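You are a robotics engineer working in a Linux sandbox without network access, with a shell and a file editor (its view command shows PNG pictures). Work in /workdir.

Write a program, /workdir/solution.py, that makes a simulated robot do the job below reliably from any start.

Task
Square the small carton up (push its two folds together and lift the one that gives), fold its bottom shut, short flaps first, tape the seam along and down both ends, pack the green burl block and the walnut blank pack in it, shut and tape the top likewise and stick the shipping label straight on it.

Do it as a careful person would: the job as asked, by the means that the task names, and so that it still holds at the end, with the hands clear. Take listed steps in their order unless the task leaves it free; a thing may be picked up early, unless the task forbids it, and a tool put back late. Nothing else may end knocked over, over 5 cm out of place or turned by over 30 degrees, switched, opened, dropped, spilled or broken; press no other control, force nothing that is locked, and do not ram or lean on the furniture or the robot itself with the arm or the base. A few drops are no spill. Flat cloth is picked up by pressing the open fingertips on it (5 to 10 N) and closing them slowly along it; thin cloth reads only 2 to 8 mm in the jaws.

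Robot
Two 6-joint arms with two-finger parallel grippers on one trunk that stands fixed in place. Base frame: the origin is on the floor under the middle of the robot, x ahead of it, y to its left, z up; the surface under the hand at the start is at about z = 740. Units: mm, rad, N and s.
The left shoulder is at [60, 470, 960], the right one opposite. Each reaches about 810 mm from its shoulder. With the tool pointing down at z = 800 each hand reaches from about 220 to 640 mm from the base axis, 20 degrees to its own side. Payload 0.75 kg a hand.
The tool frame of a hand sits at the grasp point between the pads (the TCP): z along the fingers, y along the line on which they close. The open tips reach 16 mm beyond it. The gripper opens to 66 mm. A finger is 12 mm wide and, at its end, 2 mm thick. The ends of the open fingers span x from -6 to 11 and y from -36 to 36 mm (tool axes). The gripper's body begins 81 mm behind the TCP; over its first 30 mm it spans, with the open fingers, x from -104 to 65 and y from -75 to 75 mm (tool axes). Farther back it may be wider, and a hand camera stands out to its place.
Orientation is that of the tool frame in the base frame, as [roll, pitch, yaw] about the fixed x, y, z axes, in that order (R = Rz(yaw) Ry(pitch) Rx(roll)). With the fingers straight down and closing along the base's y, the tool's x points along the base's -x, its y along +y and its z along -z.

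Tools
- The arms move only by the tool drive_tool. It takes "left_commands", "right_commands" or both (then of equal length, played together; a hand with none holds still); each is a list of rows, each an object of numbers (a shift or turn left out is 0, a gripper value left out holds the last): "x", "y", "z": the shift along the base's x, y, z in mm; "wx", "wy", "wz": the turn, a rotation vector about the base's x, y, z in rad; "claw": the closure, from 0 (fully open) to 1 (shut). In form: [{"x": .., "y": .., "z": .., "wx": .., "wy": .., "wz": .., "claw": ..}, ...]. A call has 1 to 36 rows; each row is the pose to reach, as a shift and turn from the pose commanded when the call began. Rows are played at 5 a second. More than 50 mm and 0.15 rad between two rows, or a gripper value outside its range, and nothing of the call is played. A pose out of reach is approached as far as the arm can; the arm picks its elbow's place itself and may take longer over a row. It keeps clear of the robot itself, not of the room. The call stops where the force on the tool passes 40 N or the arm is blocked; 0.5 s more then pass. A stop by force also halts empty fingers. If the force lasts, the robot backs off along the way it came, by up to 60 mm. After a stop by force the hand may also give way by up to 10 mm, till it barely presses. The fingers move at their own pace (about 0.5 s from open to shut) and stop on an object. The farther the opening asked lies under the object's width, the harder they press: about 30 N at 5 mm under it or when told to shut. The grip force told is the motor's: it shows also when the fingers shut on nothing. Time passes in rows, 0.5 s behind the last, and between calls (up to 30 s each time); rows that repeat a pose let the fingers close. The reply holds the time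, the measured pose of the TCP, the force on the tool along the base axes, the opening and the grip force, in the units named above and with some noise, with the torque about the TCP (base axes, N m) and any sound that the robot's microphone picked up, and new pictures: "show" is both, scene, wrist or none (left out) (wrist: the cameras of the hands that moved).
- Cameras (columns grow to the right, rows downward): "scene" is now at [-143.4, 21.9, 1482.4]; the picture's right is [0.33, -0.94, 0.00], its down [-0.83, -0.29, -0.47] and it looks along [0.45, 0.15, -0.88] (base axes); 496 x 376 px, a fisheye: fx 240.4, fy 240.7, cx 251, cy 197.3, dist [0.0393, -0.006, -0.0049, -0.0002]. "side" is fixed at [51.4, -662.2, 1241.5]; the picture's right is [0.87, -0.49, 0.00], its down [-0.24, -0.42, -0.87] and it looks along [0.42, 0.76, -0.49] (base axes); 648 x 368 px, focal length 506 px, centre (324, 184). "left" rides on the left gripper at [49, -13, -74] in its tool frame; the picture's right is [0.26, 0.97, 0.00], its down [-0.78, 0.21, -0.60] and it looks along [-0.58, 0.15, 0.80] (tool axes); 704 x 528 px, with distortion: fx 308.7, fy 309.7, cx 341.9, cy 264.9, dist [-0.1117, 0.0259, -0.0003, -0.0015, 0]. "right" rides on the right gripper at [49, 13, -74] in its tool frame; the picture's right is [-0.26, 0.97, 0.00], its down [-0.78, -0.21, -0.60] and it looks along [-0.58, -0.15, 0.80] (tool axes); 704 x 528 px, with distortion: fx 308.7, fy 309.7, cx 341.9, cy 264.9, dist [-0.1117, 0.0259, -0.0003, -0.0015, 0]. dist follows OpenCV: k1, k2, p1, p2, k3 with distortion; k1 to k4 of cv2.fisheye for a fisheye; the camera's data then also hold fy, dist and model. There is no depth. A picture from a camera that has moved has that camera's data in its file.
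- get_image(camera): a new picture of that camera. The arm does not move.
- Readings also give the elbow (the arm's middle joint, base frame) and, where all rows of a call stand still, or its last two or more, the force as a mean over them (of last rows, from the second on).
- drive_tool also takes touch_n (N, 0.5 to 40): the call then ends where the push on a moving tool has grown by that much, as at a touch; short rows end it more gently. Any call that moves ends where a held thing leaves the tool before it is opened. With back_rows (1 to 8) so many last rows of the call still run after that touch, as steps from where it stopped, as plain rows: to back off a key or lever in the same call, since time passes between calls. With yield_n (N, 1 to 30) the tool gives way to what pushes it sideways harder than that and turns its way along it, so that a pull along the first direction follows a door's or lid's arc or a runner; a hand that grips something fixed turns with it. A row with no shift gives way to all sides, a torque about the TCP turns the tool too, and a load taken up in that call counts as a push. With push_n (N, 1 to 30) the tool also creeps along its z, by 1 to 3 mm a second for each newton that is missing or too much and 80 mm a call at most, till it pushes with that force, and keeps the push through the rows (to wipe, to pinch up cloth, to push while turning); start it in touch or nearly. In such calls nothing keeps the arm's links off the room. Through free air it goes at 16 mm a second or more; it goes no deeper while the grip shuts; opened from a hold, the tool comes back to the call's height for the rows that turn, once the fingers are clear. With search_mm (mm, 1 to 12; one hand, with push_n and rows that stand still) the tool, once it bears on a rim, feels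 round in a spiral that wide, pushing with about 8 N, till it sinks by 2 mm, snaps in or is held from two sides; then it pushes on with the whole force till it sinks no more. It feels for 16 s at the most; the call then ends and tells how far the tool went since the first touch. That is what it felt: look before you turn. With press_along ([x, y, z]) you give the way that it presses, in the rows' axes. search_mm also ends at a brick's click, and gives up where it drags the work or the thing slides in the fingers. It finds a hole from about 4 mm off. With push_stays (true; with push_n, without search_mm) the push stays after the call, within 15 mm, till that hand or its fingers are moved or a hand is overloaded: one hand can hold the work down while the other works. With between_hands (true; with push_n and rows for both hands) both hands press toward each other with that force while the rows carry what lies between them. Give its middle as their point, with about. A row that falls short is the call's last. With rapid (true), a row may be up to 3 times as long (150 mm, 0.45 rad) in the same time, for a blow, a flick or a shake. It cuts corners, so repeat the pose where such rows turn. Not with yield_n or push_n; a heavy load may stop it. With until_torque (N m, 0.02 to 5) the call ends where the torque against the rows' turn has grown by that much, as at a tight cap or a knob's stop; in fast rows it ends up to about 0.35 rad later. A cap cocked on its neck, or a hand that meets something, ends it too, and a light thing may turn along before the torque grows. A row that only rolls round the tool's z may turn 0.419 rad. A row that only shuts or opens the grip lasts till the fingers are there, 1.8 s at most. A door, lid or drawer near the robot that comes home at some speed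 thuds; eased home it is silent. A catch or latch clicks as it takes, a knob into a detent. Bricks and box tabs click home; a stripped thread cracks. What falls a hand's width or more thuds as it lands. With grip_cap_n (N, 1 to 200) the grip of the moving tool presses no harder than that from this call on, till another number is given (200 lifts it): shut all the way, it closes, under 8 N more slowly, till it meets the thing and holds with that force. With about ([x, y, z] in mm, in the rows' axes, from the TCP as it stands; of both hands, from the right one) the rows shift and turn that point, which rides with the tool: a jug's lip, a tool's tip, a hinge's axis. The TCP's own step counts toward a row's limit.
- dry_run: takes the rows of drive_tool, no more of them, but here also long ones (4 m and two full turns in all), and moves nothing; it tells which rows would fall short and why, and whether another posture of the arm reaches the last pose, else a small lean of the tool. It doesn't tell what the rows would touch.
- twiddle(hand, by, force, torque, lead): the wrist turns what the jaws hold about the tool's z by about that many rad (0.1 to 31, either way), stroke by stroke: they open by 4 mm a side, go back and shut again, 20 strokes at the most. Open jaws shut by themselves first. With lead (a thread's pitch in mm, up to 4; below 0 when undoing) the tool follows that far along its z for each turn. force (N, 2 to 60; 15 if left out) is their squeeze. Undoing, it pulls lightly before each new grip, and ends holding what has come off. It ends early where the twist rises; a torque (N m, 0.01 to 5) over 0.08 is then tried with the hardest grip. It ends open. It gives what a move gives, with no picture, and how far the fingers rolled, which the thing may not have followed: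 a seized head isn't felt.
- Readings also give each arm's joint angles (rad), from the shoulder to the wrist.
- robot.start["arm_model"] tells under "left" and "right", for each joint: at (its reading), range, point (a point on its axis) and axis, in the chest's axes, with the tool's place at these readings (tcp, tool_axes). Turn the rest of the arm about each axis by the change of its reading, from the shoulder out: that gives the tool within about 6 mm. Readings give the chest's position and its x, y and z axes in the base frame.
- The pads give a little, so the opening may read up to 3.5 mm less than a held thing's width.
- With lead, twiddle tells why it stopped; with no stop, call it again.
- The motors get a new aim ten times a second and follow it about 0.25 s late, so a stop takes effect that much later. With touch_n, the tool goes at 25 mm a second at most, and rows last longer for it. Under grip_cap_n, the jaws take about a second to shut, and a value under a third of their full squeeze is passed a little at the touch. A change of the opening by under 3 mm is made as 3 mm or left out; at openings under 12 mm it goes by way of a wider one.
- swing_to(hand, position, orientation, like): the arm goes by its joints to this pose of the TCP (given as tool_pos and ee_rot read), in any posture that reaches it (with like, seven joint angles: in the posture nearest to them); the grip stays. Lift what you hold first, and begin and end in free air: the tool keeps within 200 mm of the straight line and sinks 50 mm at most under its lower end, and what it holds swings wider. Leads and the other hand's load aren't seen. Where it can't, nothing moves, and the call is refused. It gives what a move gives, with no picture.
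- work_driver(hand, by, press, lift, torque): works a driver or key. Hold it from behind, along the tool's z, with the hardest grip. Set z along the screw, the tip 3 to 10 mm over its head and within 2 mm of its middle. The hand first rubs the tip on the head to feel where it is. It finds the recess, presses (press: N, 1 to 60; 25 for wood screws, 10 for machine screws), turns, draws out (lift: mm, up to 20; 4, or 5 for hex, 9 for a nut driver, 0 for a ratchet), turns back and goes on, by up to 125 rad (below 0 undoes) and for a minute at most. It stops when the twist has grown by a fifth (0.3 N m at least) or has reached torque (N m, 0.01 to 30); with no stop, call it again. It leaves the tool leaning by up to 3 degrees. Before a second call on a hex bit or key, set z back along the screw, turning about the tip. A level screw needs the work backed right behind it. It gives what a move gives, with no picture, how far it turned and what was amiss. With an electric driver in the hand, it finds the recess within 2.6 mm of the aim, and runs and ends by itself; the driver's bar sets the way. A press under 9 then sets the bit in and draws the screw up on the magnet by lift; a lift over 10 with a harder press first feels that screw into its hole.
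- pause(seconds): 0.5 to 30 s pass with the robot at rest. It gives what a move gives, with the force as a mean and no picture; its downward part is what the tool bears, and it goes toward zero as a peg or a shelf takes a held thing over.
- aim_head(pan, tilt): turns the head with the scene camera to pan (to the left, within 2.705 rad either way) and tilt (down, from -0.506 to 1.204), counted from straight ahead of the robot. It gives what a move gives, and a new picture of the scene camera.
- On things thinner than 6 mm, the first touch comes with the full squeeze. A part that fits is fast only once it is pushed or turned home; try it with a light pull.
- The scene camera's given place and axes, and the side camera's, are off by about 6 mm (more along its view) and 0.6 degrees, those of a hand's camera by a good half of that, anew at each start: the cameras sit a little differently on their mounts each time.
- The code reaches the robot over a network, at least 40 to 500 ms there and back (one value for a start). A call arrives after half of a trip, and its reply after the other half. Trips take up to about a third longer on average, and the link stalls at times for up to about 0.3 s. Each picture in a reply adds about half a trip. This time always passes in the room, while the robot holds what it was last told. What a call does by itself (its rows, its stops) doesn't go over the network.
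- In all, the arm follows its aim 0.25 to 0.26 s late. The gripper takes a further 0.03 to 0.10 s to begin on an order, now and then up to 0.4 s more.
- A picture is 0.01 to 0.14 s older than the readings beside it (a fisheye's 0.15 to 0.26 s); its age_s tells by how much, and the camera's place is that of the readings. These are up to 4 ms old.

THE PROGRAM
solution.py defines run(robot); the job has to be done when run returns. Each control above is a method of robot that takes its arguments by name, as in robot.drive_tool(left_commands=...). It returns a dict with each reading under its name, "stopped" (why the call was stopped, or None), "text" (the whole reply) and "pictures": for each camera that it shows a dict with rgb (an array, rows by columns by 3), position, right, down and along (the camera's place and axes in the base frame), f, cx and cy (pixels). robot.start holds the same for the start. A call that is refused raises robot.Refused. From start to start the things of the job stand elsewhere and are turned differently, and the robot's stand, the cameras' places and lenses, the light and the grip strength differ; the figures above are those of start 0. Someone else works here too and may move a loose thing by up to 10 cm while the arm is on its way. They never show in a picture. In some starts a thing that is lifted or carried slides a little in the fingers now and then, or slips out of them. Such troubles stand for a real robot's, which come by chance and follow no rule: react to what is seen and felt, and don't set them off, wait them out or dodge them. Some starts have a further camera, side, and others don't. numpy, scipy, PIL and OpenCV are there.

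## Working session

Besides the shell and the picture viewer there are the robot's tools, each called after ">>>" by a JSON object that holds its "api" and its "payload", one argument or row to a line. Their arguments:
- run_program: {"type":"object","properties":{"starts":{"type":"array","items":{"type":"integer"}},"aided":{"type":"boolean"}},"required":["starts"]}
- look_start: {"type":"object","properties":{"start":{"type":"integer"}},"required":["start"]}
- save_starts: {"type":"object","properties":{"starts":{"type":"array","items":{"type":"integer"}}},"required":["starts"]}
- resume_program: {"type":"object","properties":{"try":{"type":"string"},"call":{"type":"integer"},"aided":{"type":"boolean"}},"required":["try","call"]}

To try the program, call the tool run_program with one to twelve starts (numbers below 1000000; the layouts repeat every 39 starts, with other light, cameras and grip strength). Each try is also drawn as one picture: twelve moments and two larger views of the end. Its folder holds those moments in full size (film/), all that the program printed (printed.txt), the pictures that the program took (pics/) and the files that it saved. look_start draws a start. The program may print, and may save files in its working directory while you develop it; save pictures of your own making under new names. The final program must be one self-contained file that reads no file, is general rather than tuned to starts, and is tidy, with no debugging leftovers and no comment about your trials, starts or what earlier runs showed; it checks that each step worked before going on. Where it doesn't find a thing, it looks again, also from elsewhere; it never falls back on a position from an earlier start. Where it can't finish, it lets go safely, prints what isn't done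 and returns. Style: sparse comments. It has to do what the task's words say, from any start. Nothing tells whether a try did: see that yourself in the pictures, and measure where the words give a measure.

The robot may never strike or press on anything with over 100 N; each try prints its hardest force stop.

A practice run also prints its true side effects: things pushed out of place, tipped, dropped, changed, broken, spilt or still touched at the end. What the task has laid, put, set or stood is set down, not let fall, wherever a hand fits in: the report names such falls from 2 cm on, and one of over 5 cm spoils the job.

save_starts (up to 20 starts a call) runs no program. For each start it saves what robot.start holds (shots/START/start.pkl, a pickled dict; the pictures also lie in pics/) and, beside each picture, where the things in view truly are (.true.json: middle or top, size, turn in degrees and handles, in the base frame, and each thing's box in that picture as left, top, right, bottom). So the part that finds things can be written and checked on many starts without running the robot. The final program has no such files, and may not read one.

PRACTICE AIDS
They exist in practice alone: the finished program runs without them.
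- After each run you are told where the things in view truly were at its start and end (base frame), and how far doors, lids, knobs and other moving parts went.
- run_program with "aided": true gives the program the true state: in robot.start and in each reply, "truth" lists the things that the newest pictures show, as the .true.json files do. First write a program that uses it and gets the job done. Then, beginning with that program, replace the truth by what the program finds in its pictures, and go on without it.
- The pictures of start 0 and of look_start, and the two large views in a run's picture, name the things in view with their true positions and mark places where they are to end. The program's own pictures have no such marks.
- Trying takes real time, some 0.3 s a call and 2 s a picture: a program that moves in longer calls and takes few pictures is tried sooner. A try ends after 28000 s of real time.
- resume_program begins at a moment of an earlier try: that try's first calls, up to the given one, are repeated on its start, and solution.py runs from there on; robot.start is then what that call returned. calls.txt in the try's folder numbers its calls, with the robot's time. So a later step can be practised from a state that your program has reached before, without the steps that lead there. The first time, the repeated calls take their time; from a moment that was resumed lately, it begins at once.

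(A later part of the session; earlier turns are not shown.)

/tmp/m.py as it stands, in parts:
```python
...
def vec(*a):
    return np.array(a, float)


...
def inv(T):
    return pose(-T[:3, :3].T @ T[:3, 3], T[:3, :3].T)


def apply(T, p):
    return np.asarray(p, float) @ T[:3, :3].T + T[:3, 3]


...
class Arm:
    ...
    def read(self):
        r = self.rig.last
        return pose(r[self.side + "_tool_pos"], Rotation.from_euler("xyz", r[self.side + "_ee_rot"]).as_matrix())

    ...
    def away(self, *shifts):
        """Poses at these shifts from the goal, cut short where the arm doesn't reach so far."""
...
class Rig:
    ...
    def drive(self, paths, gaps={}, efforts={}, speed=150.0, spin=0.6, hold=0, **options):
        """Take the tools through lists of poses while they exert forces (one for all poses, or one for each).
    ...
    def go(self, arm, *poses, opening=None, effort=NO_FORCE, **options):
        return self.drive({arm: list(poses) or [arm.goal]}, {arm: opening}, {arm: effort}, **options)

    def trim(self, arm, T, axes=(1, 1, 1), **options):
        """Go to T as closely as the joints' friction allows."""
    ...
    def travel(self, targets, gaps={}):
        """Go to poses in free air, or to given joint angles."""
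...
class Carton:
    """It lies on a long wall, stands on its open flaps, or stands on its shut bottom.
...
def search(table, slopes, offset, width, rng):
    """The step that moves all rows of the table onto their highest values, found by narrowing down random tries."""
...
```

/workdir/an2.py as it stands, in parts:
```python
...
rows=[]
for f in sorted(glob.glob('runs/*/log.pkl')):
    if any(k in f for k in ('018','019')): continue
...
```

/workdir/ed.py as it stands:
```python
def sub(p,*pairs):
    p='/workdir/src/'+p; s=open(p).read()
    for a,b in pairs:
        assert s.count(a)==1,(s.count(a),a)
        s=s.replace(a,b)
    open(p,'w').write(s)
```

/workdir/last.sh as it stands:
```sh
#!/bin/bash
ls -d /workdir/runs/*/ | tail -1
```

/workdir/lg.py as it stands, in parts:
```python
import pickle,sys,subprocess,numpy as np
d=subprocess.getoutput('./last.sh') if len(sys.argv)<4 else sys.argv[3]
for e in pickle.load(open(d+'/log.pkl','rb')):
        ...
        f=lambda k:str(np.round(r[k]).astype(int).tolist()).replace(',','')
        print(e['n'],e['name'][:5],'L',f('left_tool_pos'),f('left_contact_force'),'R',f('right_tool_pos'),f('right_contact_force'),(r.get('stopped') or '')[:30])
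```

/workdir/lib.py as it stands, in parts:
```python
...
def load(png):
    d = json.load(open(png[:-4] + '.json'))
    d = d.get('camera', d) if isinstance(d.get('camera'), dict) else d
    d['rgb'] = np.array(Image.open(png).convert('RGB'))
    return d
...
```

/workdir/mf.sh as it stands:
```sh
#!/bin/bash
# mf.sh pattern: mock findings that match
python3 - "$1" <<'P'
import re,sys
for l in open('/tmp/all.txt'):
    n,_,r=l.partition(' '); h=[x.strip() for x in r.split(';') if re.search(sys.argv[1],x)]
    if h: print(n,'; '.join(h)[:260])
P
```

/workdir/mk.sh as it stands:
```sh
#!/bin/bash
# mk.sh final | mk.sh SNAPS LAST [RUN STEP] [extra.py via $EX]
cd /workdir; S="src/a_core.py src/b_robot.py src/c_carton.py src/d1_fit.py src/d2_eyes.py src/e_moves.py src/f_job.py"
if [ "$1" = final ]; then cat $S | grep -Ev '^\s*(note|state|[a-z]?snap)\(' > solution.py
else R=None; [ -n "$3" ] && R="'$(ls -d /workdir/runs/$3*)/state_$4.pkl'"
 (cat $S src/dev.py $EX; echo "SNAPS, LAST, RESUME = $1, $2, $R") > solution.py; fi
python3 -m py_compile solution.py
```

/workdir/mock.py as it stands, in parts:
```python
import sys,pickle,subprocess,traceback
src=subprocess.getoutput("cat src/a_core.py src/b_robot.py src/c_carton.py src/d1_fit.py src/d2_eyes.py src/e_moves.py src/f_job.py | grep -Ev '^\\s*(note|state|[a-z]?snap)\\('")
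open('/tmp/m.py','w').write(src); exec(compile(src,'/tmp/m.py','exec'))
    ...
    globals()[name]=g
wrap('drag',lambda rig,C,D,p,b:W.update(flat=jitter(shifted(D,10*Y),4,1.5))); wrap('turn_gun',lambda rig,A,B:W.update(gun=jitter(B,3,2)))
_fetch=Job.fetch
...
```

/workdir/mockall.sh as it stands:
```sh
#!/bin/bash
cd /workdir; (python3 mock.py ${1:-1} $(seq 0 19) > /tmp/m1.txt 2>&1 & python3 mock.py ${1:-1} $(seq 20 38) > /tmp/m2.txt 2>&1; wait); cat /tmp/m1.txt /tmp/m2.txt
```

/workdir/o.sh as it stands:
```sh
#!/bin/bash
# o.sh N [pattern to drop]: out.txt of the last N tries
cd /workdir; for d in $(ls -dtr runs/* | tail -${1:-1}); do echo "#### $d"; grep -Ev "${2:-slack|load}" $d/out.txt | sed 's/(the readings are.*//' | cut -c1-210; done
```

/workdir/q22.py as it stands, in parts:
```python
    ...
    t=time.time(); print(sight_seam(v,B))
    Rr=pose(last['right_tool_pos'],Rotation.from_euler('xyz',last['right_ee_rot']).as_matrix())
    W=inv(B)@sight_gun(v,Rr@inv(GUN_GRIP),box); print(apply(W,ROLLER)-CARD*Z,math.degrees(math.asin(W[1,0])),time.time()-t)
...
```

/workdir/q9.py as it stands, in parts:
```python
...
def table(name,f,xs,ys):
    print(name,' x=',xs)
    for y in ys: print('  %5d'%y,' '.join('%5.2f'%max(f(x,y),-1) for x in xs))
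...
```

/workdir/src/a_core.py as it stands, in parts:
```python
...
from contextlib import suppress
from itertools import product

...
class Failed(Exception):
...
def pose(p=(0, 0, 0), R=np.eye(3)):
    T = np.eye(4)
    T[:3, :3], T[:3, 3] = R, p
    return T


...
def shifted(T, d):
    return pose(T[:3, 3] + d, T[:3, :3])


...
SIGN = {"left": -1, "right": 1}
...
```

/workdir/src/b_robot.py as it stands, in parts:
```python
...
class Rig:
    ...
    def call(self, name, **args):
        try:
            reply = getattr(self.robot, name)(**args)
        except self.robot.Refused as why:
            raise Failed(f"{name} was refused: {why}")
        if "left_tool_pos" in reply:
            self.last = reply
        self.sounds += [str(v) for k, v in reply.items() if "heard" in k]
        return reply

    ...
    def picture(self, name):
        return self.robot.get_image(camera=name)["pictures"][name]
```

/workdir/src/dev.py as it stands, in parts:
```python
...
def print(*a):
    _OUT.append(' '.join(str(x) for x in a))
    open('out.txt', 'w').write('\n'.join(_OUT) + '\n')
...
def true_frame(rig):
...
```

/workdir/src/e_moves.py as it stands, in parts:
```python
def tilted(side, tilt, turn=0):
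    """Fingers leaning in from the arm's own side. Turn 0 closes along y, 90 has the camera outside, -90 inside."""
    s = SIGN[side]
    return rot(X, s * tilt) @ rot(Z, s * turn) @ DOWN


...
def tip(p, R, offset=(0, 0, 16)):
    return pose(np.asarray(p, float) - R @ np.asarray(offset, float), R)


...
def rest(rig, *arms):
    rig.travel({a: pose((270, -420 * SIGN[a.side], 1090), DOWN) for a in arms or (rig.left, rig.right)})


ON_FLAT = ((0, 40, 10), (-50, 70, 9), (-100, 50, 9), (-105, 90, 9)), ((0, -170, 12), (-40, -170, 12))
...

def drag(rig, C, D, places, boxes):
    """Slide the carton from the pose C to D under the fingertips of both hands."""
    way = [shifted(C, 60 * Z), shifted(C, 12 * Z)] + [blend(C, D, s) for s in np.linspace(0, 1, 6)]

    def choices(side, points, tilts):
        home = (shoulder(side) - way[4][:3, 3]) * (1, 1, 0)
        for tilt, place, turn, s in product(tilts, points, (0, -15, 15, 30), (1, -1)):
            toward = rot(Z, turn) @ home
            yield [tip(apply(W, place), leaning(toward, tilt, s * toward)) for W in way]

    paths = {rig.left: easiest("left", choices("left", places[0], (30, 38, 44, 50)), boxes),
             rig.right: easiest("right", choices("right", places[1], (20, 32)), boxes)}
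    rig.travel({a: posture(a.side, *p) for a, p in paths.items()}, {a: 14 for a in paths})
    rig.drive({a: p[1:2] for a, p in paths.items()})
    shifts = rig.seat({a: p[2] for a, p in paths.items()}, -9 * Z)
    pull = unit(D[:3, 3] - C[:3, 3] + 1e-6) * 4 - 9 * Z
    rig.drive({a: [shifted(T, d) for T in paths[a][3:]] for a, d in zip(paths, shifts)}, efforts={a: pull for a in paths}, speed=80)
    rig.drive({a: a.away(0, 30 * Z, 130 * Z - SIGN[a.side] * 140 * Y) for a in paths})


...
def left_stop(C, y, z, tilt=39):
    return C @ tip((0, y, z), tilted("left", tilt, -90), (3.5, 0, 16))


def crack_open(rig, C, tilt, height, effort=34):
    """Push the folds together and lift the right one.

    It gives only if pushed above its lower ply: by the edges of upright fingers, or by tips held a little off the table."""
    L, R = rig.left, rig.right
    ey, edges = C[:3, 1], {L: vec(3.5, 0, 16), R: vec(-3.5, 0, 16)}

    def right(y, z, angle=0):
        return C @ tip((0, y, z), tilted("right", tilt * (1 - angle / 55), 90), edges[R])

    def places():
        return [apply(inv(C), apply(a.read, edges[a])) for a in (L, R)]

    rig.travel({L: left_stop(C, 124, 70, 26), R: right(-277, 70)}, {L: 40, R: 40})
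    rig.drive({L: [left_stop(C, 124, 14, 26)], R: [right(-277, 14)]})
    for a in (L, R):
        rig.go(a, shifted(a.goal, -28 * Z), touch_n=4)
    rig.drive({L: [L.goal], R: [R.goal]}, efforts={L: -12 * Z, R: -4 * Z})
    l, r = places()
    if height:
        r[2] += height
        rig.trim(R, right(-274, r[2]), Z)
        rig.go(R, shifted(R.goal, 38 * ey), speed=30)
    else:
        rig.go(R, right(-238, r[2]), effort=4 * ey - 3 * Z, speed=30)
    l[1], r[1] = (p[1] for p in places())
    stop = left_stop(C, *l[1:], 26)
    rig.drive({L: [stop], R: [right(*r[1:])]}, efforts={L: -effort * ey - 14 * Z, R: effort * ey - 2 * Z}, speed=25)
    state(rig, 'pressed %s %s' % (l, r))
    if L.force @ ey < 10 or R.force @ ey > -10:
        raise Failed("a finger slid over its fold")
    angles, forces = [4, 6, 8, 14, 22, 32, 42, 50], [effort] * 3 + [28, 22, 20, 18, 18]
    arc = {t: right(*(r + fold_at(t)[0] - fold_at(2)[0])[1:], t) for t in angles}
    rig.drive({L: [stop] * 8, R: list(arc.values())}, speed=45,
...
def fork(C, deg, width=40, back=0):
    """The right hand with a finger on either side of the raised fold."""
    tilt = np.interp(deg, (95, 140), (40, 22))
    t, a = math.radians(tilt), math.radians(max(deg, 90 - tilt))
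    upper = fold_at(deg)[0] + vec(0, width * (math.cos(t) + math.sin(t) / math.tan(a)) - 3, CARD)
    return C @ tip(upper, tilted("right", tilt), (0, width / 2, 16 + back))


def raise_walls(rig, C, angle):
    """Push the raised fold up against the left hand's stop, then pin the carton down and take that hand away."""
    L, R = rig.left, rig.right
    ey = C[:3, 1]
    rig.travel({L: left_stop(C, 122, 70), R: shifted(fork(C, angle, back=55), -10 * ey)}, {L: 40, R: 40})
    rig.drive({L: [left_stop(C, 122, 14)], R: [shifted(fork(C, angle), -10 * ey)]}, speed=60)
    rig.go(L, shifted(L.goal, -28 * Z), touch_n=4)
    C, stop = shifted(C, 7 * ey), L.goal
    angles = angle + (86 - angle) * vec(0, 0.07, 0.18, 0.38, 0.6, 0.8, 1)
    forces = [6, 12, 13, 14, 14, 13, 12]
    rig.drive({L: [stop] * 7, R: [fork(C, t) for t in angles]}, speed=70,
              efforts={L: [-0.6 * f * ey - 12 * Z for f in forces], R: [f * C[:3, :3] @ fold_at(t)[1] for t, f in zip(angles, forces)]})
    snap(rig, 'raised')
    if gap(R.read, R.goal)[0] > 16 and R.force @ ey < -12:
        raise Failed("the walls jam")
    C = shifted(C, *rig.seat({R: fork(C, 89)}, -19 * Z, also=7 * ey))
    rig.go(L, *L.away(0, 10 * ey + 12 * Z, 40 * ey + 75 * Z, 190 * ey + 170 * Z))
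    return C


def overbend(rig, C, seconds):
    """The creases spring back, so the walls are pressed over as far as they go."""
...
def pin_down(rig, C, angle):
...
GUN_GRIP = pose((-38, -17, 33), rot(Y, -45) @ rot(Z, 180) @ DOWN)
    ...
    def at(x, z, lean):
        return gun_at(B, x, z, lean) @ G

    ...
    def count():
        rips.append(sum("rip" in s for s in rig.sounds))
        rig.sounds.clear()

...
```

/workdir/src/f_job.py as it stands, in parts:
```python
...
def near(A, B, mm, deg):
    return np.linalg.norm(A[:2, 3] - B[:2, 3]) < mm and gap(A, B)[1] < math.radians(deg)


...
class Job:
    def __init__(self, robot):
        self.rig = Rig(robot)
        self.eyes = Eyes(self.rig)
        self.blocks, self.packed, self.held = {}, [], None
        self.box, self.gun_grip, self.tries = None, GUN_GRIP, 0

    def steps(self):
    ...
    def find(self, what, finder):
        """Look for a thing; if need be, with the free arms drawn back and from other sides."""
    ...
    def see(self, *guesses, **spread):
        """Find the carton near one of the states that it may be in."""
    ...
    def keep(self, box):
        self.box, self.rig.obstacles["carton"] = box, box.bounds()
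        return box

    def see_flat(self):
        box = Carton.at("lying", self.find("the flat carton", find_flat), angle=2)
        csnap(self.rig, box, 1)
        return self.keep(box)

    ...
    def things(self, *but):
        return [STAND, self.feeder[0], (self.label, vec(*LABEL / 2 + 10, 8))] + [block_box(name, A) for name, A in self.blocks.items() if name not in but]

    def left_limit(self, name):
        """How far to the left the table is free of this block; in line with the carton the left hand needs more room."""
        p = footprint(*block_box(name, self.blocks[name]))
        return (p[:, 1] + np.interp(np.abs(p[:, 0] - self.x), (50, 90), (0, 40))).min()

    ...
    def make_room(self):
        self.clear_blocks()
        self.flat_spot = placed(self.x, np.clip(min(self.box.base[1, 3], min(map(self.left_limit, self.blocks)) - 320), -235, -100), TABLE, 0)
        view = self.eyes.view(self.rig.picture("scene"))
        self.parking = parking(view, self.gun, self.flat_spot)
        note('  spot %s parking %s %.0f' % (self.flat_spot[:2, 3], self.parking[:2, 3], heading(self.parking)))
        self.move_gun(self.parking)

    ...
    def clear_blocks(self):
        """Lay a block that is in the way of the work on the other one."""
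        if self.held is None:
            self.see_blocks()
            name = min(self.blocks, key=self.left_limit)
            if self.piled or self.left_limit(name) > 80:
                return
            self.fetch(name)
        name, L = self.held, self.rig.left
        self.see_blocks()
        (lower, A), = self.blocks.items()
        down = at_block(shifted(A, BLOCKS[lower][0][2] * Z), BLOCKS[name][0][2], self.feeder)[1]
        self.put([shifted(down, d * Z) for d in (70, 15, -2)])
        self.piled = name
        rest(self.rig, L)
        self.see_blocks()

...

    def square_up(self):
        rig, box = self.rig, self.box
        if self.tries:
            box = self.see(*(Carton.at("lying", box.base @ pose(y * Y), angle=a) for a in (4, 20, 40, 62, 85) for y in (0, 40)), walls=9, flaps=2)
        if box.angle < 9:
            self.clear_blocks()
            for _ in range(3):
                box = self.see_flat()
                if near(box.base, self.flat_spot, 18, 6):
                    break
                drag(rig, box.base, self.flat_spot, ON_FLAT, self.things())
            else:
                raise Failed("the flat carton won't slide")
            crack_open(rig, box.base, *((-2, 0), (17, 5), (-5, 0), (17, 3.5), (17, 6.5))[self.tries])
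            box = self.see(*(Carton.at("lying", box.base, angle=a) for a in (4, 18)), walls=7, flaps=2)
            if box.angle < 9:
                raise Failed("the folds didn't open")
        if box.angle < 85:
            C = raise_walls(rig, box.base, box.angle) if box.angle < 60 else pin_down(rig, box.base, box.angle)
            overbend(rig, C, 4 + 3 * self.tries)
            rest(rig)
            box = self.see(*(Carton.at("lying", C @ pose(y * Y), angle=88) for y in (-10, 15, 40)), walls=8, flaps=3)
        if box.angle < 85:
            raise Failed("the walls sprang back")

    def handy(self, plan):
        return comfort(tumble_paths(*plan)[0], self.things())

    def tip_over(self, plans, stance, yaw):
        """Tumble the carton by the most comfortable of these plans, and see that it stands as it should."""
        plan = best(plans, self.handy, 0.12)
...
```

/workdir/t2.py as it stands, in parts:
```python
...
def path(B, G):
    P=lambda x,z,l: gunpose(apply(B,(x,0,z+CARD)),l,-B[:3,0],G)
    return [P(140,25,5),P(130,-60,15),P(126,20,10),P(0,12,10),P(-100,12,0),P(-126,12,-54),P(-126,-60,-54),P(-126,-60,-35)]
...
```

```bash
cd /workdir && cat ed.py && python3 - <<'P'
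from ed import sub
sub('src/e_moves.py',
('''def crack_open(rig, C, tilt, height, effort=34):
    """Push the folds together and lift the right one.

    It gives only if pushed above its lower ply: by the edges of upright fingers, or by tips held a little off the table."""''',
'''def crack_open(rig, C, height, effort=33):
    """Push the folds together and lift the right one. It gives only if it is pushed a little above the table."""'''),
('tilted("right", tilt * (1 - angle / 55), 90)','tilted("right", 17 * (1 - angle / 55), 90)'),
('''    if height:
        r[2] += height
        rig.trim(R, right(-274, r[2]), Z)
        rig.go(R, shifted(R.goal, 38 * ey), speed=30)
    else:
        rig.go(R, right(-238, r[2]), effort=4 * ey - 3 * Z, speed=30)
''','''    r[2] += height
    rig.trim(R, right(-274, r[2]), Z)
    rig.go(R, shifted(R.goal, 38 * ey), speed=30)
'''),
('''    ey = C[:3, 1]
    rig.travel({L: left_stop(C, 122, 70), R: shifted(fork(C, angle, back=55), -10 * ey)}, {L: 40, R: 40})
    rig.drive({L: [left_stop(C, 122, 14)], R: [shifted(fork(C, angle), -10 * ey)]}, speed=60)
    rig.go(L, shifted(L.goal, -28 * Z), touch_n=4)
    C, stop = shifted(C, 7 * ey), L.goal
''','''    ey, angle = C[:3, 1], max(angle - 4, 10)
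    rig.travel({L: left_stop(C, 124, 70), R: shifted(fork(C, angle, back=60), -20 * ey)}, {L: 40, R: 40})
    rig.go(L, left_stop(C, 124, 14))
    rig.go(L, shifted(L.goal, -28 * Z), touch_n=4)
    rig.drive({L: [L.goal], R: [shifted(fork(C, angle), -20 * ey)]}, efforts={L: -12 * Z}, speed=60)
    C, stop = shifted(C, 9 * ey), L.goal
'''))
sub('src/f_job.py',
('min(map(self.left_limit, self.blocks)) - 320), -235, -100)','min(map(self.left_limit, self.blocks)) - 345), -235, -120)'),
('self.left_limit(name) > 80','self.left_limit(name) > 95'),
('''        rig, box = self.rig, self.box
        if self.tries:
            box = self.see(*(Carton.at("lying", box.base @ pose(y * Y), angle=a) for a in (4, 20, 40, 62, 85) for y in (0, 40)), walls=9, flaps=2)
        if box.angle < 9:
            self.clear_blocks()
            for _ in range(3):
                box = self.see_flat()
                if near(box.base, self.flat_spot, 18, 6):
                    break
                drag(rig, box.base, self.flat_spot, ON_FLAT, self.things())
            else:
                raise Failed("the flat carton won't slide")
            crack_open(rig, box.base, *((-2, 0), (17, 5), (-5, 0), (17, 3.5), (17, 6.5))[self.tries])
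            box = self.see(*(Carton.at("lying", box.base, angle=a) for a in (4, 18)), walls=7, flaps=2)
            if box.angle < 9:
                raise Failed("the folds didn't open")
        if box.angle < 85:
            C = raise_walls(rig, box.base, box.angle) if box.angle < 60 else pin_down(rig, box.base, box.angle)
            overbend(rig, C, 4 + 3 * self.tries)
            rest(rig)
            box = self.see(*(Carton.at("lying", C @ pose(y * Y), angle=88) for y in (-10, 15, 40)), walls=8, flaps=3)
        if box.angle < 85:
            raise Failed("the walls sprang back")
''','''        rig, seconds = self.rig, 4
        if self.tries:
            self.see_tube(self.box.base, (4, 20, 40, 62, 85), (0, 40))
            self.clear_blocks()
        else:
            self.see_flat()
        for _ in range(10):
            C, angle = self.box.base, self.box.angle
            if angle > 85:
                return
            if angle < 30 and not near(C, self.flat_spot, 16 if angle < 9 else 36, 7):
                drag(rig, C, self.flat_spot, ON_FLAT, self.things(), 60 + 2.5 * angle)
                self.see_tube(self.flat_spot, (angle / 2,), (0, 30))
            elif angle < 9:
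                crack_open(rig, C, next(self.heights))
                self.see_tube(C, (4, 18), (12,))
            else:
                C = raise_walls(rig, C, angle) if angle < 60 else pin_down(rig, C, angle)
                overbend(rig, C, seconds)
                seconds += 4
                rest(rig)
                self.see_tube(C, (78, 92), (-10, 15, 40))
        raise Failed("the walls won't stand square")

    def see_tube(self, C, angles, shifts):
        box = self.see(*(Carton.at("lying", C @ pose(y * Y), angle=a) for a in angles for y in shifts), walls=8, flaps=2)
        return self.see_flat() if box.angle < 6 else box
'''),
('self.box, self.gun_grip, self.tries = None, GUN_GRIP, 0','self.box, self.gun_grip, self.tries = None, GUN_GRIP, 0\n        self.heights = cycle((5, 4, 6, 3.2, 7))'))
sub('src/a_core.py',('from itertools import product','from itertools import cycle, product'))
sub('src/e_moves.py',('def drag(rig, C, D, places, boxes):','def drag(rig, C, D, places, boxes, over=60):'),('way = [shifted(C, 60 * Z), shifted(C, 12 * Z)]','way = [shifted(C, over * Z), shifted(C, 12 * Z)]'),
 ('a.away(0, 30 * Z, 130 * Z - SIGN[a.side] * 140 * Y)','a.away(0, (over - 30) * Z, 130 * Z - SIGN[a.side] * 140 * Y)'))
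sub('mock.py',("lambda rig,C,D,p,b:","lambda rig,C,D,p,b,o=0:"))
P
./mockall.sh > /tmp/all.txt; ./mf.sh 'FAIL|Error|crack|raise|drag'; ./mk.sh 1 11 074 2
```

```text
def sub(p,*pairs):
    p='/workdir/src/'+p; s=open(p).read()
    for a,b in pairs:
        assert s.count(a)==1,(s.count(a),a)
        s=s.replace(a,b)
    open(p,'w').write(s)
22 platform left drag -0
27 FAIL the left hand can't reach [ 241. -129. 1028.] in shut_bottom/shut/fold_short_flaps/approach
30 P platform left drag -8
35 P feeder left drag/travel -2; feeder left drag -23; tongue left drag 2; platform left drag -7Traceback (most recent call last):
  File "<stdin>", line 2, in <module>
  File "/workdir/ed.py", line 2, in sub
    p='/workdir/src/'+p; s=open(p).read()
                           ~~~~^^^
FileNotFoundError: [Errno 2] No such file or directory: '/workdir/src/src/e_moves.py'
```

```bash
cd /workdir && cat > ed.py <<'P'
import os
def sub(p,*pairs):
    p=next(q for q in ('/workdir/src/'+p,'/workdir/'+p) if os.path.exists(q)); s=open(p).read()
    for a,b in pairs:
        if s.count(a)!=1: print('!!! NOT APPLIED',s.count(a),a[:70]); continue
        s=s.replace(a,b)
    open(p,'w').write(s)
def func(p,name,text):
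    """replace a def (top level or method) by text"""
    import re
    p='/workdir/src/'+p; s=open(p).read()
    m=re.search(r'^( *)def %s\(.*\n(?:(?:\1 .*)?\n)*'%name,s+'\n',re.M)
    old=m[0].rstrip('\n'); open(p,'w').write(s.replace(old,text.strip('\n')))
P
J=$(ls -dt /tmp/bash_jobs.*/* | sed -n 2p); ls $J
```

```text
__pycache__
an1.py
an2.py
an3.py
an4.py
cal_cmd.pkl
cal_free.pkl
cal_load.pkl
crop.py
ed.py
ex
k1.py
last.sh
lay.py
layouts.pkl
lg.py
lib.py
mf.sh
mk.sh
mock.py
mock_extra.py
mockall.sh
mont.py
o.sh
p.sh
pics
plib.py
q1.py
q2.py
q20.py
q21.py
q22.py
q3.py
q4.py
q5.py
q6.py
q7.py
q8.py
q9.py
r1.py
r2.py
r3.py
runs
shots
solution.py
src
src_ctx6
start0
t1.py
t2.py
t3.py
t4.py
t5.py
t6.py
t7.py
t8.py
t9.py
tab.py
tab2.py
v
```

```bash
cd /workdir && python3 - <<'P'
from ed import sub, func
sub('e_moves.py',
('''def crack_open(rig, C, tilt, height, effort=34):
    """Push the folds together and lift the right one.

    It gives only if pushed above its lower ply: by the edges of upright fingers, or by tips held a little off the table."""''',
'''def crack_open(rig, C, height, effort=33):
    """Push the folds together and lift the right one. It gives only if it is pushed a little above the table."""'''),
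('tilted("right", tilt * (1 - angle / 55), 90)','tilted("right", 17 * (1 - angle / 55), 90)'),
('''    if height:
        r[2] += height
        rig.trim(R, right(-274, r[2]), Z)
        rig.go(R, shifted(R.goal, 38 * ey), speed=30)
    else:
        rig.go(R, right(-238, r[2]), effort=4 * ey - 3 * Z, speed=30)
''','''    r[2] += height
    rig.trim(R, right(-274, r[2]), Z)
    rig.go(R, shifted(R.goal, 38 * ey), speed=30)
'''),
('''    ey = C[:3, 1]
    rig.travel({L: left_stop(C, 122, 70), R: shifted(fork(C, angle, back=55), -10 * ey)}, {L: 40, R: 40})
    rig.drive({L: [left_stop(C, 122, 14)], R: [shifted(fork(C, angle), -10 * ey)]}, speed=60)
    rig.go(L, shifted(L.goal, -28 * Z), touch_n=4)
    C, stop = shifted(C, 7 * ey), L.goal
''','''    ey, angle = C[:3, 1], max(angle - 4, 10)
    rig.travel({L: left_stop(C, 124, 70), R: shifted(fork(C, angle, back=60), -20 * ey)}, {L: 40, R: 40})
    rig.go(L, left_stop(C, 124, 14))
    rig.go(L, shifted(L.goal, -28 * Z), touch_n=4)
    rig.drive({L: [L.goal], R: [shifted(fork(C, angle), -20 * ey)]}, efforts={L: -12 * Z}, speed=60)
    C, stop = shifted(C, 9 * ey), L.goal
'''),
('def drag(rig, C, D, places, boxes):','def drag(rig, C, D, places, boxes, over=60):'),('way = [shifted(C, 60 * Z), shifted(C, 12 * Z)]','way = [shifted(C, over * Z), shifted(C, 12 * Z)]'),
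 ('a.away(0, 30 * Z, 130 * Z - SIGN[a.side] * 140 * Y)','a.away(0, (over - 30) * Z, 130 * Z - SIGN[a.side] * 140 * Y)'))
func('f_job.py','square_up','''
    def square_up(self):
        rig, seconds = self.rig, 4
        if self.tries:
            self.see_tube(self.box.base, (4, 20, 40, 62, 85), (0, 40))
            self.clear_blocks()
        else:
            self.see_flat()
        for _ in range(10):
            C, angle = self.box.base, self.box.angle
            if angle > 85:
                return
            if angle < 30 and not near(C, self.flat_spot, 16 if angle < 9 else 36, 7):
                drag(rig, C, self.flat_spot, ON_FLAT, self.things(), 60 + 2.5 * angle)
                self.see_tube(self.flat_spot, (angle / 2,), (0, 30))
            elif angle < 9:
                crack_open(rig, C, next(self.heights))
                self.see_tube(C, (4, 18), (12,))
            else:
                C = raise_walls(rig, C, angle) if angle < 60 else pin_down(rig, C, angle)
                overbend(rig, C, seconds)
                seconds += 4
                rest(rig)
                self.see_tube(C, (78, 92), (-10, 15, 40))
        raise Failed("the walls won't stand square")

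    def see_tube(self, C, angles, shifts):
        box = self.see(*(Carton.at("lying", C @ pose(y * Y), angle=a) for a in angles for y in shifts), walls=8, flaps=2)
        return self.see_flat() if box.angle < 6 else box
''')
sub('f_job.py',
('min(map(self.left_limit, self.blocks)) - 320), -235, -100)','min(map(self.left_limit, self.blocks)) - 345), -235, -120)'),
('self.left_limit(name) > 80','self.left_limit(name) > 95'),
('self.box, self.gun_grip, self.tries = None, GUN_GRIP, 0','self.box, self.gun_grip, self.tries = None, GUN_GRIP, 0\n        self.heights = cycle((5, 4, 6, 3.2, 7))'))
sub('a_core.py',('from itertools import product','from itertools import cycle, product'))
sub('mock.py',("lambda rig,C,D,p,b:","lambda rig,C,D,p,b,o=0:"))
P
./mk.sh 1 11 074 2
```

```text
(no output)
```

>>> {"api": "resume_program", "payload": {
  "try": "074_start3",
  "call": 36,
  "aided": true
}}

```text
start 3: the program ran to its end; ended at 378 s after 146 calls; force stops 5, the hardest at 41 N; side effects: none; picture: runs/077_start3/film.png
truly, at the start (base frame, mm): small carton middle [395.0, -135.0, 742.0], turned -90.0 degrees; green burl block middle [372.0, 79.0, 757.0], turned 9.0 degrees; small carton inside top [350.0, -135.0, 818.0], turned -90.0 degrees; walnut blank pack middle [317.0, 241.0, 751.0], turned 10.0 degrees; shipping label middle [505.0, 140.0, 815.0], turned -90.0 degrees; small carton left bottom flap middle [310.0, -100.0, 748.0], turned to 0.0 degrees (shut 90.0, open 0.0); small carton front bottom flap middle [306.0, -135.0, 742.0], turned to 0.0 degrees (shut 90.0, open 0.0); small carton left wall middle [395.0, -100.0, 748.0], turned to 2.0 degrees (shut 90.0, open 0.0); small carton back bottom flap middle [306.0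, -285.0, 751.0], turned to 0.0 degrees (shut 90.0, open 0.0); small carton left top flap middle [480.0, -100.0, 748.0], turned to 0.0 degrees (shut 90.0, open 0.0); small carton back wall middle [395.0, -285.0, 751.0], turned to 178.0 degrees (shut 90.0, open 0.0); small carton front top flap middle [484.0, -135.0, 742.0], turned to 0.0 degrees (shut 90.0, open 0.0); maple pen blank middle [347.0, 315.0, 785.0], turned -90.0 degrees; small carton right bottom flap middle [310.0, -320.0, 744.0], turned to -0.0 degrees (shut 90.0, open 0.0); label feeder middle [531.0, 140.0, 777.0], turned -90.0 degrees; small carton back top flap middle [484.0, -285.0, 751.0], turned to 0.0 degrees (shut 90.0, open 0.0)
truly, at the end (base frame, mm): small carton middle [327.0, 131.0, 742.0], turned -85.0 degrees; green burl block middle [328.0, 242.0, 778.0], turned -178.0 degrees; small carton inside top [283.0, 127.0, 818.0], turned -85.0 degrees; walnut blank pack middle [314.0, 273.0, 751.0], turned 3.0 degrees; shipping label middle [505.0, 140.0, 815.0], turned -90.0 degrees; maple pen blank middle [348.0, 410.0, 785.0], turned -89.0 degrees; maple pen blank middle [348.0, 365.0, 785.0], turned -89.0 degrees; blue sealing ring middle [282.0, 391.0, 767.0], turned -89.0 degrees; wide steel washer middle [281.0, 447.0, 767.0], turned -89.0 degrees; maple pen blank middle [349.0, 320.0, 785.0], turned -89.0 degrees; blue sealing ring middle [282.0, 335.0, 767.0], turned -89.0 degrees; inlet valve middle [342.0, 497.0, 774.0], turned -89.0 degrees; black dial gauge middle [346.0, 555.0, 787.0], turned -89.0 degrees; push-in hose tail middle [347.0, 453.0, 769.0], turned -90.0 degrees; wide steel washer middle [281.0, 503.0, 767.0], turned -89.0 degrees; fittings board middle [315.0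, 445.0, 755.0], turned -89.0 degrees
truly, parts that move: small carton left bottom flap turns from 90 (shut) to 0 (open) degrees: 0 at the start, 0 to 0.1 on the way, 0.1 at the end; small carton front bottom flap turns from 90 (shut) to 0 (open) degrees: 0 at the start, 0 to 1.1 on the way, 1.1 at the end; small carton left wall turns from 90 (shut) to 0 (open) degrees: 2 at the start, 2 to 85.6 on the way, 27.2 at the end; small carton back bottom flap turns from 90 (shut) to 0 (open) degrees: 0 at the start, 0 to 0.4 on the way, 0.4 at the end; small carton left top flap turns from 90 (shut) to 0 (open) degrees: 0 at the start, -1.3 to 1.5 on the way, 1.5 at the end; small carton back wall turns from 90 (shut) to 0 (open) degrees: 178 at the start, 94.4 to 178 on the way, 152.8 at the end; small carton front top flap turns from 90 (shut) to 0 (open) degrees: 0 at the start, 0 to 0.1 on the way, 0 at the end; small carton right bottom flap turns from 90 (shut) to 0 (open) degrees: -0 at the start, -0.1 to -0 on the way, -0.1 at the end
```

```bash
cd /workdir && ./o.sh 1
```

```text
#### runs/077_start3
== 2 square the carton up: call 36 t=65
[37 t65] see lying [397 -136 0 2 0 0 0 0 0] 1.00 true ?
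[44 t80] see lying [363 -134 -2 1 0 2 -1 -1 0] 0.81 true lying [360 -133 -2 2 0 0 0 0 0]
[45 t80] see lying [361 -133 -1 2 0 0 0 0 0] 1.00 true lying [360 -133 -2 2 0 0 0 0 0]
[57 t104] pressed [ -2.9 128.5   0. ] [   3.2 -253.1   11.9] | L e[-3 1 0] F[2 23 9] g40 | R e[5 1 2] F[1 -24 -2] g39 
[58 t109] arc | L e[-3 2 0] F[2 15 10] g40 | R e[7 -24 1] F[-2 -26 6] g39 TILTED [365 -186 804] z[100 3 0] ang2
[61 t113] see lying [363 -120 0 2 0 1 -1 -1 0] 0.81 true lying [359 -120 1 2 0 0 0 0 0]
[62 t113] see lying [361 -120 1 2 0 0 0 0 0] 1.00 true lying [359 -120 1 2 0 0 0 0 0]
[71 t131] see lying [358 -139 -2 1 0 2 -1 -2 0] 0.80 true lying [355 -138 -1 2 0 0 0 0 0]
[72 t131] see lying [356 -138 -1 2 0 0 0 0 0] 1.00 true lying [355 -138 -1 2 0 0 0 0 0]
[84 t156] pressed [ -2.3 130.3  -0. ] [   6.1 -251.5   11.3] | L e[-3 2 0] F[0 22 8] g40 | R e[6 2 2] F[2 -23 -1] g39 
[85 t160] arc | L e[-3 4 0] F[2 16 10] g40 | R e[7 -23 1] F[-1 -27 7] g39 TILTED [359 -187 804] z[100 4 0] ang2
[88 t164] see lying [357 -122 0 2 0 0 0 -2 0] 0.81 true lying [354 -121 1 2 0 0 0 0 0]
[89 t164] see lying [355 -121 1 2 0 0 0 0 0] 1.00 true lying [354 -121 1 2 0 0 0 0 0]
[102 t182] pressed [ -1.7 129.9   0.1] [   6.2 -251.1   13.4] | L e[-3 2 0] F[0 22 8] g39 | R e[4 2 1] F[3 -27 -2] g39 
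[103 t186] arc | L e[-4 1 0] F[4 8 5] g39 | R e[-1 14 4] F[-1 -5 2] g39 lying [352 -109 3 55 0 0 0 0 0]
[106 t190] see lying [349 -108 3 22 0 0 -2 1 0] 0.80 true lying [352 -107 3 18 0 0 0 0 0]
[113 t206] raised | L e[2 4 -1] F[1 11 10] g40 | R e[4 4 9] F[-2 -8 14] g49 lying [353 -93 4 85 0 0 0 0 0]
[129 t229] over 152 | L e[-1 0 11] F[2 0 0] g40 | R e[-2 1 -5] F[1 -5 4] g40 lying [324 139 8 26 0 0 0 -5 0]
[133 t239] see lying [375 12 9 97 0 0 0 -2 0] 0.52 true ?
== 3 stand it on end: call 133 t=239
  [135] STOPPED stopped in row 3 (left hand): the force on the tool passed its limit a
  FAILED: stopped in row 3 (left hand): the force on the tool passed its limit at 41 N 
[143 t272] see lying [375 12 9 98 0 0 -6 -6 -1] 0.55 true ?
  [145] STOPPED stopped in row 3 (left hand): the force on the tool passed its limit a
  FAILED: stopped in row 3 (left hand): the force on the tool passed its limit at 40 N 
[153 t298] see lying [375 12 9 98 0 0 -22 -6 -4] 0.55 true ?
  [155] STOPPED stopped in row 3 (left hand): the force on the tool passed its limit a
  FAILED: stopped in row 3 (left hand): the force on the tool passed its limit at 40 N 
[163 t325] see lying [375 12 9 98 0 0 -23 -6 -9] 0.55 true ?
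  [165] STOPPED stopped in row 3 (left hand): the force on the tool passed its limit a
  FAILED: stopped in row 3 (left hand): the force on the tool passed its limit at 41 N 
[173 t351] see lying [375 12 9 97 0 0 -25 -6 -10] 0.55 true ?
  [175] STOPPED stopped in row 3 (left hand): the force on the tool passed its limit a
  FAILED: stopped in row 3 (left hand): the force on the tool passed its limit at 40 N 
EXC Failed('stopped in row 3 (left hand): the force on the tool passed its limit at 40 N 
```

```bash
cd /workdir && cat > lt.py <<'P'
import pickle,sys,subprocess,numpy as np
d=subprocess.getoutput('./last.sh') if len(sys.argv)<4 else subprocess.getoutput('ls -d runs/%s*'%sys.argv[3])
names=sys.argv[4:] or ['small carton','small carton left wall']
f=lambda a:str(np.round(a).astype(int).tolist()).replace(',','')
for e in pickle.load(open(d+'/log.pkl','rb')):
    r=e['reply']
    if int(sys.argv[1])<=e['n']<=int(sys.argv[2]) and e['name']!='get_image':
        T={t['name']:t for t in r.get('truth',[])}
        s=' '.join('%s %s'%(f(T[n]['centre']),T[n].get('now') if T[n].get('now') is not None else 'y%s t%s'%(T[n].get('yaw'),T[n].get('tilt'))) for n in names if n in T)
        print(e['n'],e['name'][:3],'L',f(r['left_tool_pos']),f(r['left_contact_force']),'R',f(r['right_tool_pos']),f(r['right_contact_force']),'g%d'%r['right_finger_gap'],s,(r.get('stopped') or '')[11:30])
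P
python3 lt.py 110 130; grep -A8 raised runs/077_start3/out.txt | cut -c1-150
```

```text
110 dri L [341 28 762] [-1 1 1] R [366 -396 839] [1 1 1] g39 [352 -107 742] y-87.0 t0 [349 -68 768] 17.7 
111 dri L [342 28 756] [0 -2 2] R [367 -396 839] [0 0 0] g39 [352 -107 742] y-87.0 t0 [349 -68 768] 17.7 row 1 (left hand): 
112 dri L [341 29 755] [2 -4 5] R [366 -356 797] [1 0 1] g39 [352 -107 742] y-87.0 t0 [350 -68 766] 16.2 
113 dri L [344 32 755] [1 11 10] R [359 -212 905] [-2 -8 14] g49 [353 -94 742] y-86.0 t0 [345 11 818] 84.8 
114 dri L [344 32 755] [0 9 8] R [358 -210 906] [-1 -8 19] g48 [353 -94 742] y-86.0 t0 [345 12 819] 85.6 
115 dri L [344 32 755] [0 7 9] R [358 -211 906] [1 -6 14] g47 [353 -94 742] y-86.0 t0 [345 11 819] 85.0 
116 dri L [332 217 936] [1 -1 0] R [348 -206 897] [1 0 0] g39 [337 -21 747] y-85.0 t3 [331 48 806] 52.5 
117 dri L [331 218 936] [1 0 -1] R [344 -127 875] [-3 -1 1] g40 [335 75 744] y-85.0 t1 [329 135 800] 45.5 
118 dri L [331 218 936] [2 -2 -1] R [343 -123 871] [-2 -2 0] g39 [333 84 742] y-84.0 t0 [328 142 798] 45.1 
119 dri L [331 218 936] [2 -1 -1] R [342 -118 867] [-2 -2 0] g39 [332 91 742] y-84.0 t0 [327 148 797] 43.8 
120 dri L [331 218 936] [2 -1 -1] R [343 -114 863] [-2 -2 0] g39 [331 98 742] y-84.0 t0 [326 153 795] 41.5 
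121 dri L [331 218 936] [2 -1 0] R [342 -110 859] [-2 -4 1] g39 [330 105 742] y-84.0 t0 [324 158 793] 39.6 
122 dri L [331 218 936] [3 -2 0] R [344 -107 855] [-2 -3 2] g39 [328 111 742] y-83.0 t0 [322 162 791] 37.4 
123 dri L [331 218 936] [1 -1 0] R [343 -106 850] [-1 -4 2] g39 [327 116 742] y-83.0 t0 [321 166 788] 34.9 
124 dri L [331 218 936] [2 -2 0] R [344 -102 846] [-2 -4 1] g39 [326 124 742] y-83.0 t0 [320 171 786] 32.8 
125 dri L [331 218 936] [2 0 0] R [343 -99 841] [-2 -4 2] g39 [325 129 742] y-83.0 t0 [319 176 784] 30.7 
126 dri L [331 218 936] [2 -1 -1] R [343 -98 837] [-1 -7 3] g40 [324 132 742] y-83.0 t0 [319 177 782] 28.8 
127 dri L [331 218 936] [2 -1 -1] R [344 -97 831] [-1 -7 5] g40 [323 135 742] y-82.0 t0 [317 179 779] 26.7 
128 dri L [331 218 936] [3 -2 -1] R [346 -95 828] [0 -5 6] g40 [324 139 742] y-82.0 t0 [318 182 779] 25.5 
129 pau L [331 218 936] [2 0 0] R [346 -95 828] [1 -5 4] g40 [324 139 743] y-82.0 t0 [318 182 779] 25.5 
130 dri L [331 218 936] [1 0 0] R [359 -267 950] [0 0 -2] g39 [325 139 742] y-83.0 t1 [319 182 779] 26.5 
[113 t206] raised | L e[2 4 -1] F[1 11 10] g40 | R e[4 4 9] F[-2 -8 14] g49 lying [353 -93 4 85 0 0 0 0 0]
     slack -6.0+-3.4 F [-1 -8 19]
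     slack -9.4+-0.2 F [1 -6 14]
[129 t229] over 152 | L e[-1 0 11] F[2 0 0] g40 | R e[-2 1 -5] F[1 -5 4] g40 lying [324 139 8 26 0 0 0 -5 0]
[133 t239] see lying [375 12 9 97 0 0 0 -2 0] 0.52 true ?
== 3 stand it on end: call 133 t=239
  [135] STOPPED stopped in row 3 (left hand): the force on the tool passed its limit a
  FAILED: stopped in row 3 (left hand): the force on the tool passed its limit at 41 N (the readings are from after the stop); the commanded pose is n
[143 t272] see lying [375 12 9 98 0 0 -6 -6 -1] 0.55 true ?
```

```bash
cd /workdir && cat > ex/crack.py <<'P'
def probe(rig, C, h, w, wl, tilt=17, ltilt=26):
    L, R = rig.left, rig.right
    ey, edges = C[:3, 1], {L: vec(3.5, 0, 16), R: vec(-3.5, 0, 16)}
    def right(y, z): return C @ tip((0, y, z), tilted("right", tilt, 90), edges[R])
    def places(): return [apply(inv(C), apply(a.read, edges[a])) for a in (L, R)]
    rig.travel({L: left_stop(C, 124, 70, ltilt), R: right(-277, 70)}, {L: wl, R: w})
    rig.drive({L: [left_stop(C, 124, 14, ltilt)], R: [right(-277, 14)]})
    for a in (L, R): rig.go(a, shifted(a.goal, -28 * Z), touch_n=4)
    rig.drive({L: [L.goal], R: [R.goal]}, efforts={L: -12 * Z, R: -4 * Z})
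    l, r = places()
    rig.trim(R, right(-274, r[2] + h), Z); z0 = places()[1][2] - r[2]
    rig.go(R, shifted(R.goal, 36 * ey), speed=30); z1 = places()[1][2] - r[2]
    l[1], r[1] = (p[1] for p in places()); base = r[2]; r[2] = places()[1][2]
    stop = left_stop(C, *l[1:], ltilt)
    rig.drive({L: [stop], R: [right(*r[1:])]}, efforts={L: -14 * ey - 14 * Z, R: 14 * ey}, speed=25)
    out = []
    for f in (14, 19, 24, 29, 34):
        rig.drive({L: [stop], R: [right(r[1], r[2] + 9)]}, efforts={L: -f * ey - 14 * Z, R: f * ey}, speed=25)
        a = true_frame(rig)[1]
        out.append('%.0fN a%.1f' % (-R.force @ ey, a))
        if a > 3.5: break
    print('h', h, 'w', w, wl, tilt, ltilt, 'base %.1f z %.1f %.1f' % (base, z0, z1), *out)
    rig.drive({L: [stop], R: [right(*r[1:])]}, efforts={L: -4 * ey - 8 * Z, R: 4 * ey})
    rig.drive({L: [shifted(stop, 15 * ey + 10 * Z), left_stop(C, 150, 70)], R: [right(r[1] - 25, r[2] + 5), right(r[1] - 40, 70)]})
def square_up(self):
    for v in VARS:
        box = Carton.at("lying", self.find("the flat carton", find_flat), angle=2); self.keep(box)
        drag(self.rig, box.base, shifted(self.flat_spot, -40 * Y), ON_FLAT, self.things())
        box = Carton.at("lying", self.find("the flat carton", find_flat), angle=2); self.keep(box)
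        probe(self.rig, box.base, *v)
Job.square_up = square_up
VARS = [(h, 13, 13) for h in (3, 4.5, 6, 7.5, 9)] + [(h, 40, 40) for h in (3, 4.5, 6)]
P
EX=ex/crack.py ./mk.sh 0 2 074 2; grep -h ' see ' runs/07[0-7]*/out.txt | awk '{for(i=1;i<=NF;i++) if($i=="true") print $4,$(i-1)}' | sort | uniq -c | awk '{printf "%s:%s x%s, ",$2,$3,$1}'
```

```text
flaps:0.39 x1, flaps:0.61 x1, flaps:0.64 x1, flaps:0.66 x1, flaps:0.67 x1, flaps:0.68 x4, flaps:0.70 x2, flaps:0.71 x2, flaps:0.72 x3, flaps:0.73 x4, flaps:0.74 x3, flaps:0.75 x2, flaps:0.77 x7, flaps:0.78 x5, flaps:0.79 x2, flaps:0.80 x2, flaps:0.81 x2, flaps:0.82 x1, flaps:0.83 x1, lying:0.52 x1, lying:0.55 x4, lying:0.77 x2, lying:0.78 x2, lying:0.79 x6, lying:0.80 x9, lying:0.81 x7, lying:0.82 x5, lying:0.83 x2, lying:0.84 x5, lying:0.85 x1, lying:1.00 x32, 
```

>>> {"api": "resume_program", "payload": {
  "try": "074_start3",
  "call": 36,
  "aided": true
}}

```text
start 3: the program ran to its end; ended at 452 s after 220 calls; force stops 0; side effects: none; picture: runs/078_start3/film.png
truly, at the start (base frame, mm): small carton middle [395.0, -135.0, 742.0], turned -90.0 degrees; green burl block middle [372.0, 79.0, 757.0], turned 9.0 degrees; small carton inside top [350.0, -135.0, 818.0], turned -90.0 degrees; walnut blank pack middle [317.0, 241.0, 751.0], turned 10.0 degrees; shipping label middle [505.0, 140.0, 815.0], turned -90.0 degrees; small carton left bottom flap middle [310.0, -100.0, 748.0], turned to 0.0 degrees (shut 90.0, open 0.0); small carton front bottom flap middle [306.0, -135.0, 742.0], turned to 0.0 degrees (shut 90.0, open 0.0); small carton left wall middle [395.0, -100.0, 748.0], turned to 2.0 degrees (shut 90.0, open 0.0); small carton back bottom flap middle [306.0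, -285.0, 751.0], turned to 0.0 degrees (shut 90.0, open 0.0); small carton left top flap middle [480.0, -100.0, 748.0], turned to 0.0 degrees (shut 90.0, open 0.0); small carton back wall middle [395.0, -285.0, 751.0], turned to 178.0 degrees (shut 90.0, open 0.0); small carton front top flap middle [484.0, -135.0, 742.0], turned to 0.0 degrees (shut 90.0, open 0.0); maple pen blank middle [347.0, 315.0, 785.0], turned -90.0 degrees; small carton right bottom flap middle [310.0, -320.0, 744.0], turned to -0.0 degrees (shut 90.0, open 0.0); label feeder middle [531.0, 140.0, 777.0], turned -90.0 degrees; small carton back top flap middle [484.0, -285.0, 751.0], turned to 0.0 degrees (shut 90.0, open 0.0)
truly, at the end (base frame, mm): small carton middle [348.0, -163.0, 742.0], turned -89.0 degrees; green burl block middle [315.0, 236.0, 779.0], turned -169.0 degrees; small carton inside top [304.0, -164.0, 818.0], turned -89.0 degrees; walnut blank pack middle [317.0, 241.0, 751.0], turned 10.0 degrees; shipping label middle [505.0, 140.0, 815.0], turned -90.0 degrees; small carton left wall middle [348.0, -128.0, 748.0], turned to 2.0 degrees (shut 90.0, open 0.0); small carton right wall middle [352.0, -348.0, 744.0], turned to 2.0 degrees (shut 90.0, open 0.0); red tape gun middle [459.0, -567.0, 769.0], turned -117.0 degrees; small carton left top flap middle [433.0, -126.0, 748.0], turned to 0.0 degrees (shut 90.0, open 0.0); small carton left bottom flap middle [263.0, -130.0, 748.0], turned to 0.3 degrees (shut 90.0, open 0.0); small carton right bottom flap middle [268.0, -350.0, 744.0], turned to 0.0 degrees (shut 90.0, open 0.0); small carton right top flap middle [437.0, -346.0, 744.0], turned to -0.0 degrees (shut 90.0, open 0.0); small carton back wall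 middle [352.0, -313.0, 751.0], turned to 178.0 degrees (shut 90.0, open 0.0); small carton front top flap middle [437.0, -161.0, 742.0], turned to 0.0 degrees (shut 90.0, open 0.0); small carton back bottom flap middle [263.0, -315.0, 751.0], turned to 0.0 degrees (shut 90.0, open 0.0); small carton back top flap middle [440.0, -311.0, 751.0], turned to 0.0 degrees (shut 90.0, open 0.0)
truly, parts that move: small carton left bottom flap turns from 90 (shut) to 0 (open) degrees: 0 at the start, 0 to 0.4 on the way, 0.3 at the end; small carton front bottom flap turns from 90 (shut) to 0 (open) degrees: 0 at the start, 0 to 0.2 on the way, 0 at the end; small carton left wall turns from 90 (shut) to 0 (open) degrees: 2 at the start, 2 to 6.5 on the way, 2 at the end; small carton back bottom flap turns from 90 (shut) to 0 (open) degrees: 0 at the start, 0 to 0 on the way, 0 at the end; small carton left top flap turns from 90 (shut) to 0 (open) degrees: 0 at the start, 0 to 0 on the way, 0 at the end; small carton back wall turns from 90 (shut) to 0 (open) degrees: 178 at the start, 173.5 to 178 on the way, 178 at the end; small carton front top flap turns from 90 (shut) to 0 (open) degrees: 0 at the start, 0 to 0 on the way, 0 at the end; small carton right bottom flap turns from 90 (shut) to 0 (open) degrees: -0 at the start, -0 to -0 on the way, 0 at the end
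```

```bash
cd /workdir && ./o.sh 1
```

```text
#### runs/078_start3
== 2 square the carton up: call 36 t=65
h 3 w 13 13 17 26 base 7.0 z 3.1 2.5 7N a2.0 13N a2.0 15N a2.0 21N a2.0 25N a2.0
h 4.5 w 13 13 17 26 base 6.6 z 4.8 4.1 7N a2.7 13N a5.2
h 6 w 13 13 17 26 base 7.0 z 6.4 5.3 7N a2.1 12N a3.9
h 7.5 w 13 13 17 26 base 6.6 z 8.0 6.8 7N a2.0 11N a2.0 14N a2.0 21N a6.4
h 9 w 13 13 17 26 base 6.7 z 9.3 8.1 7N a2.0 12N a2.0 16N a2.1 19N a2.1 22N a6.5
h 3 w 40 40 17 26 base 7.4 z 3.1 1.8 6N a2.0 12N a2.0 13N a2.0 17N a2.1 20N a4.4
h 4.5 w 40 40 17 26 base 7.3 z 4.4 2.9 7N a2.0 14N a5.1
h 6 w 40 40 17 26 base 8.0 z 6.6 5.1 6N a2.1 13N a2.1 13N a2.1 19N a2.1 21N a2.2
== 3 stand it on end: call 256 t=452
== END t=452
```

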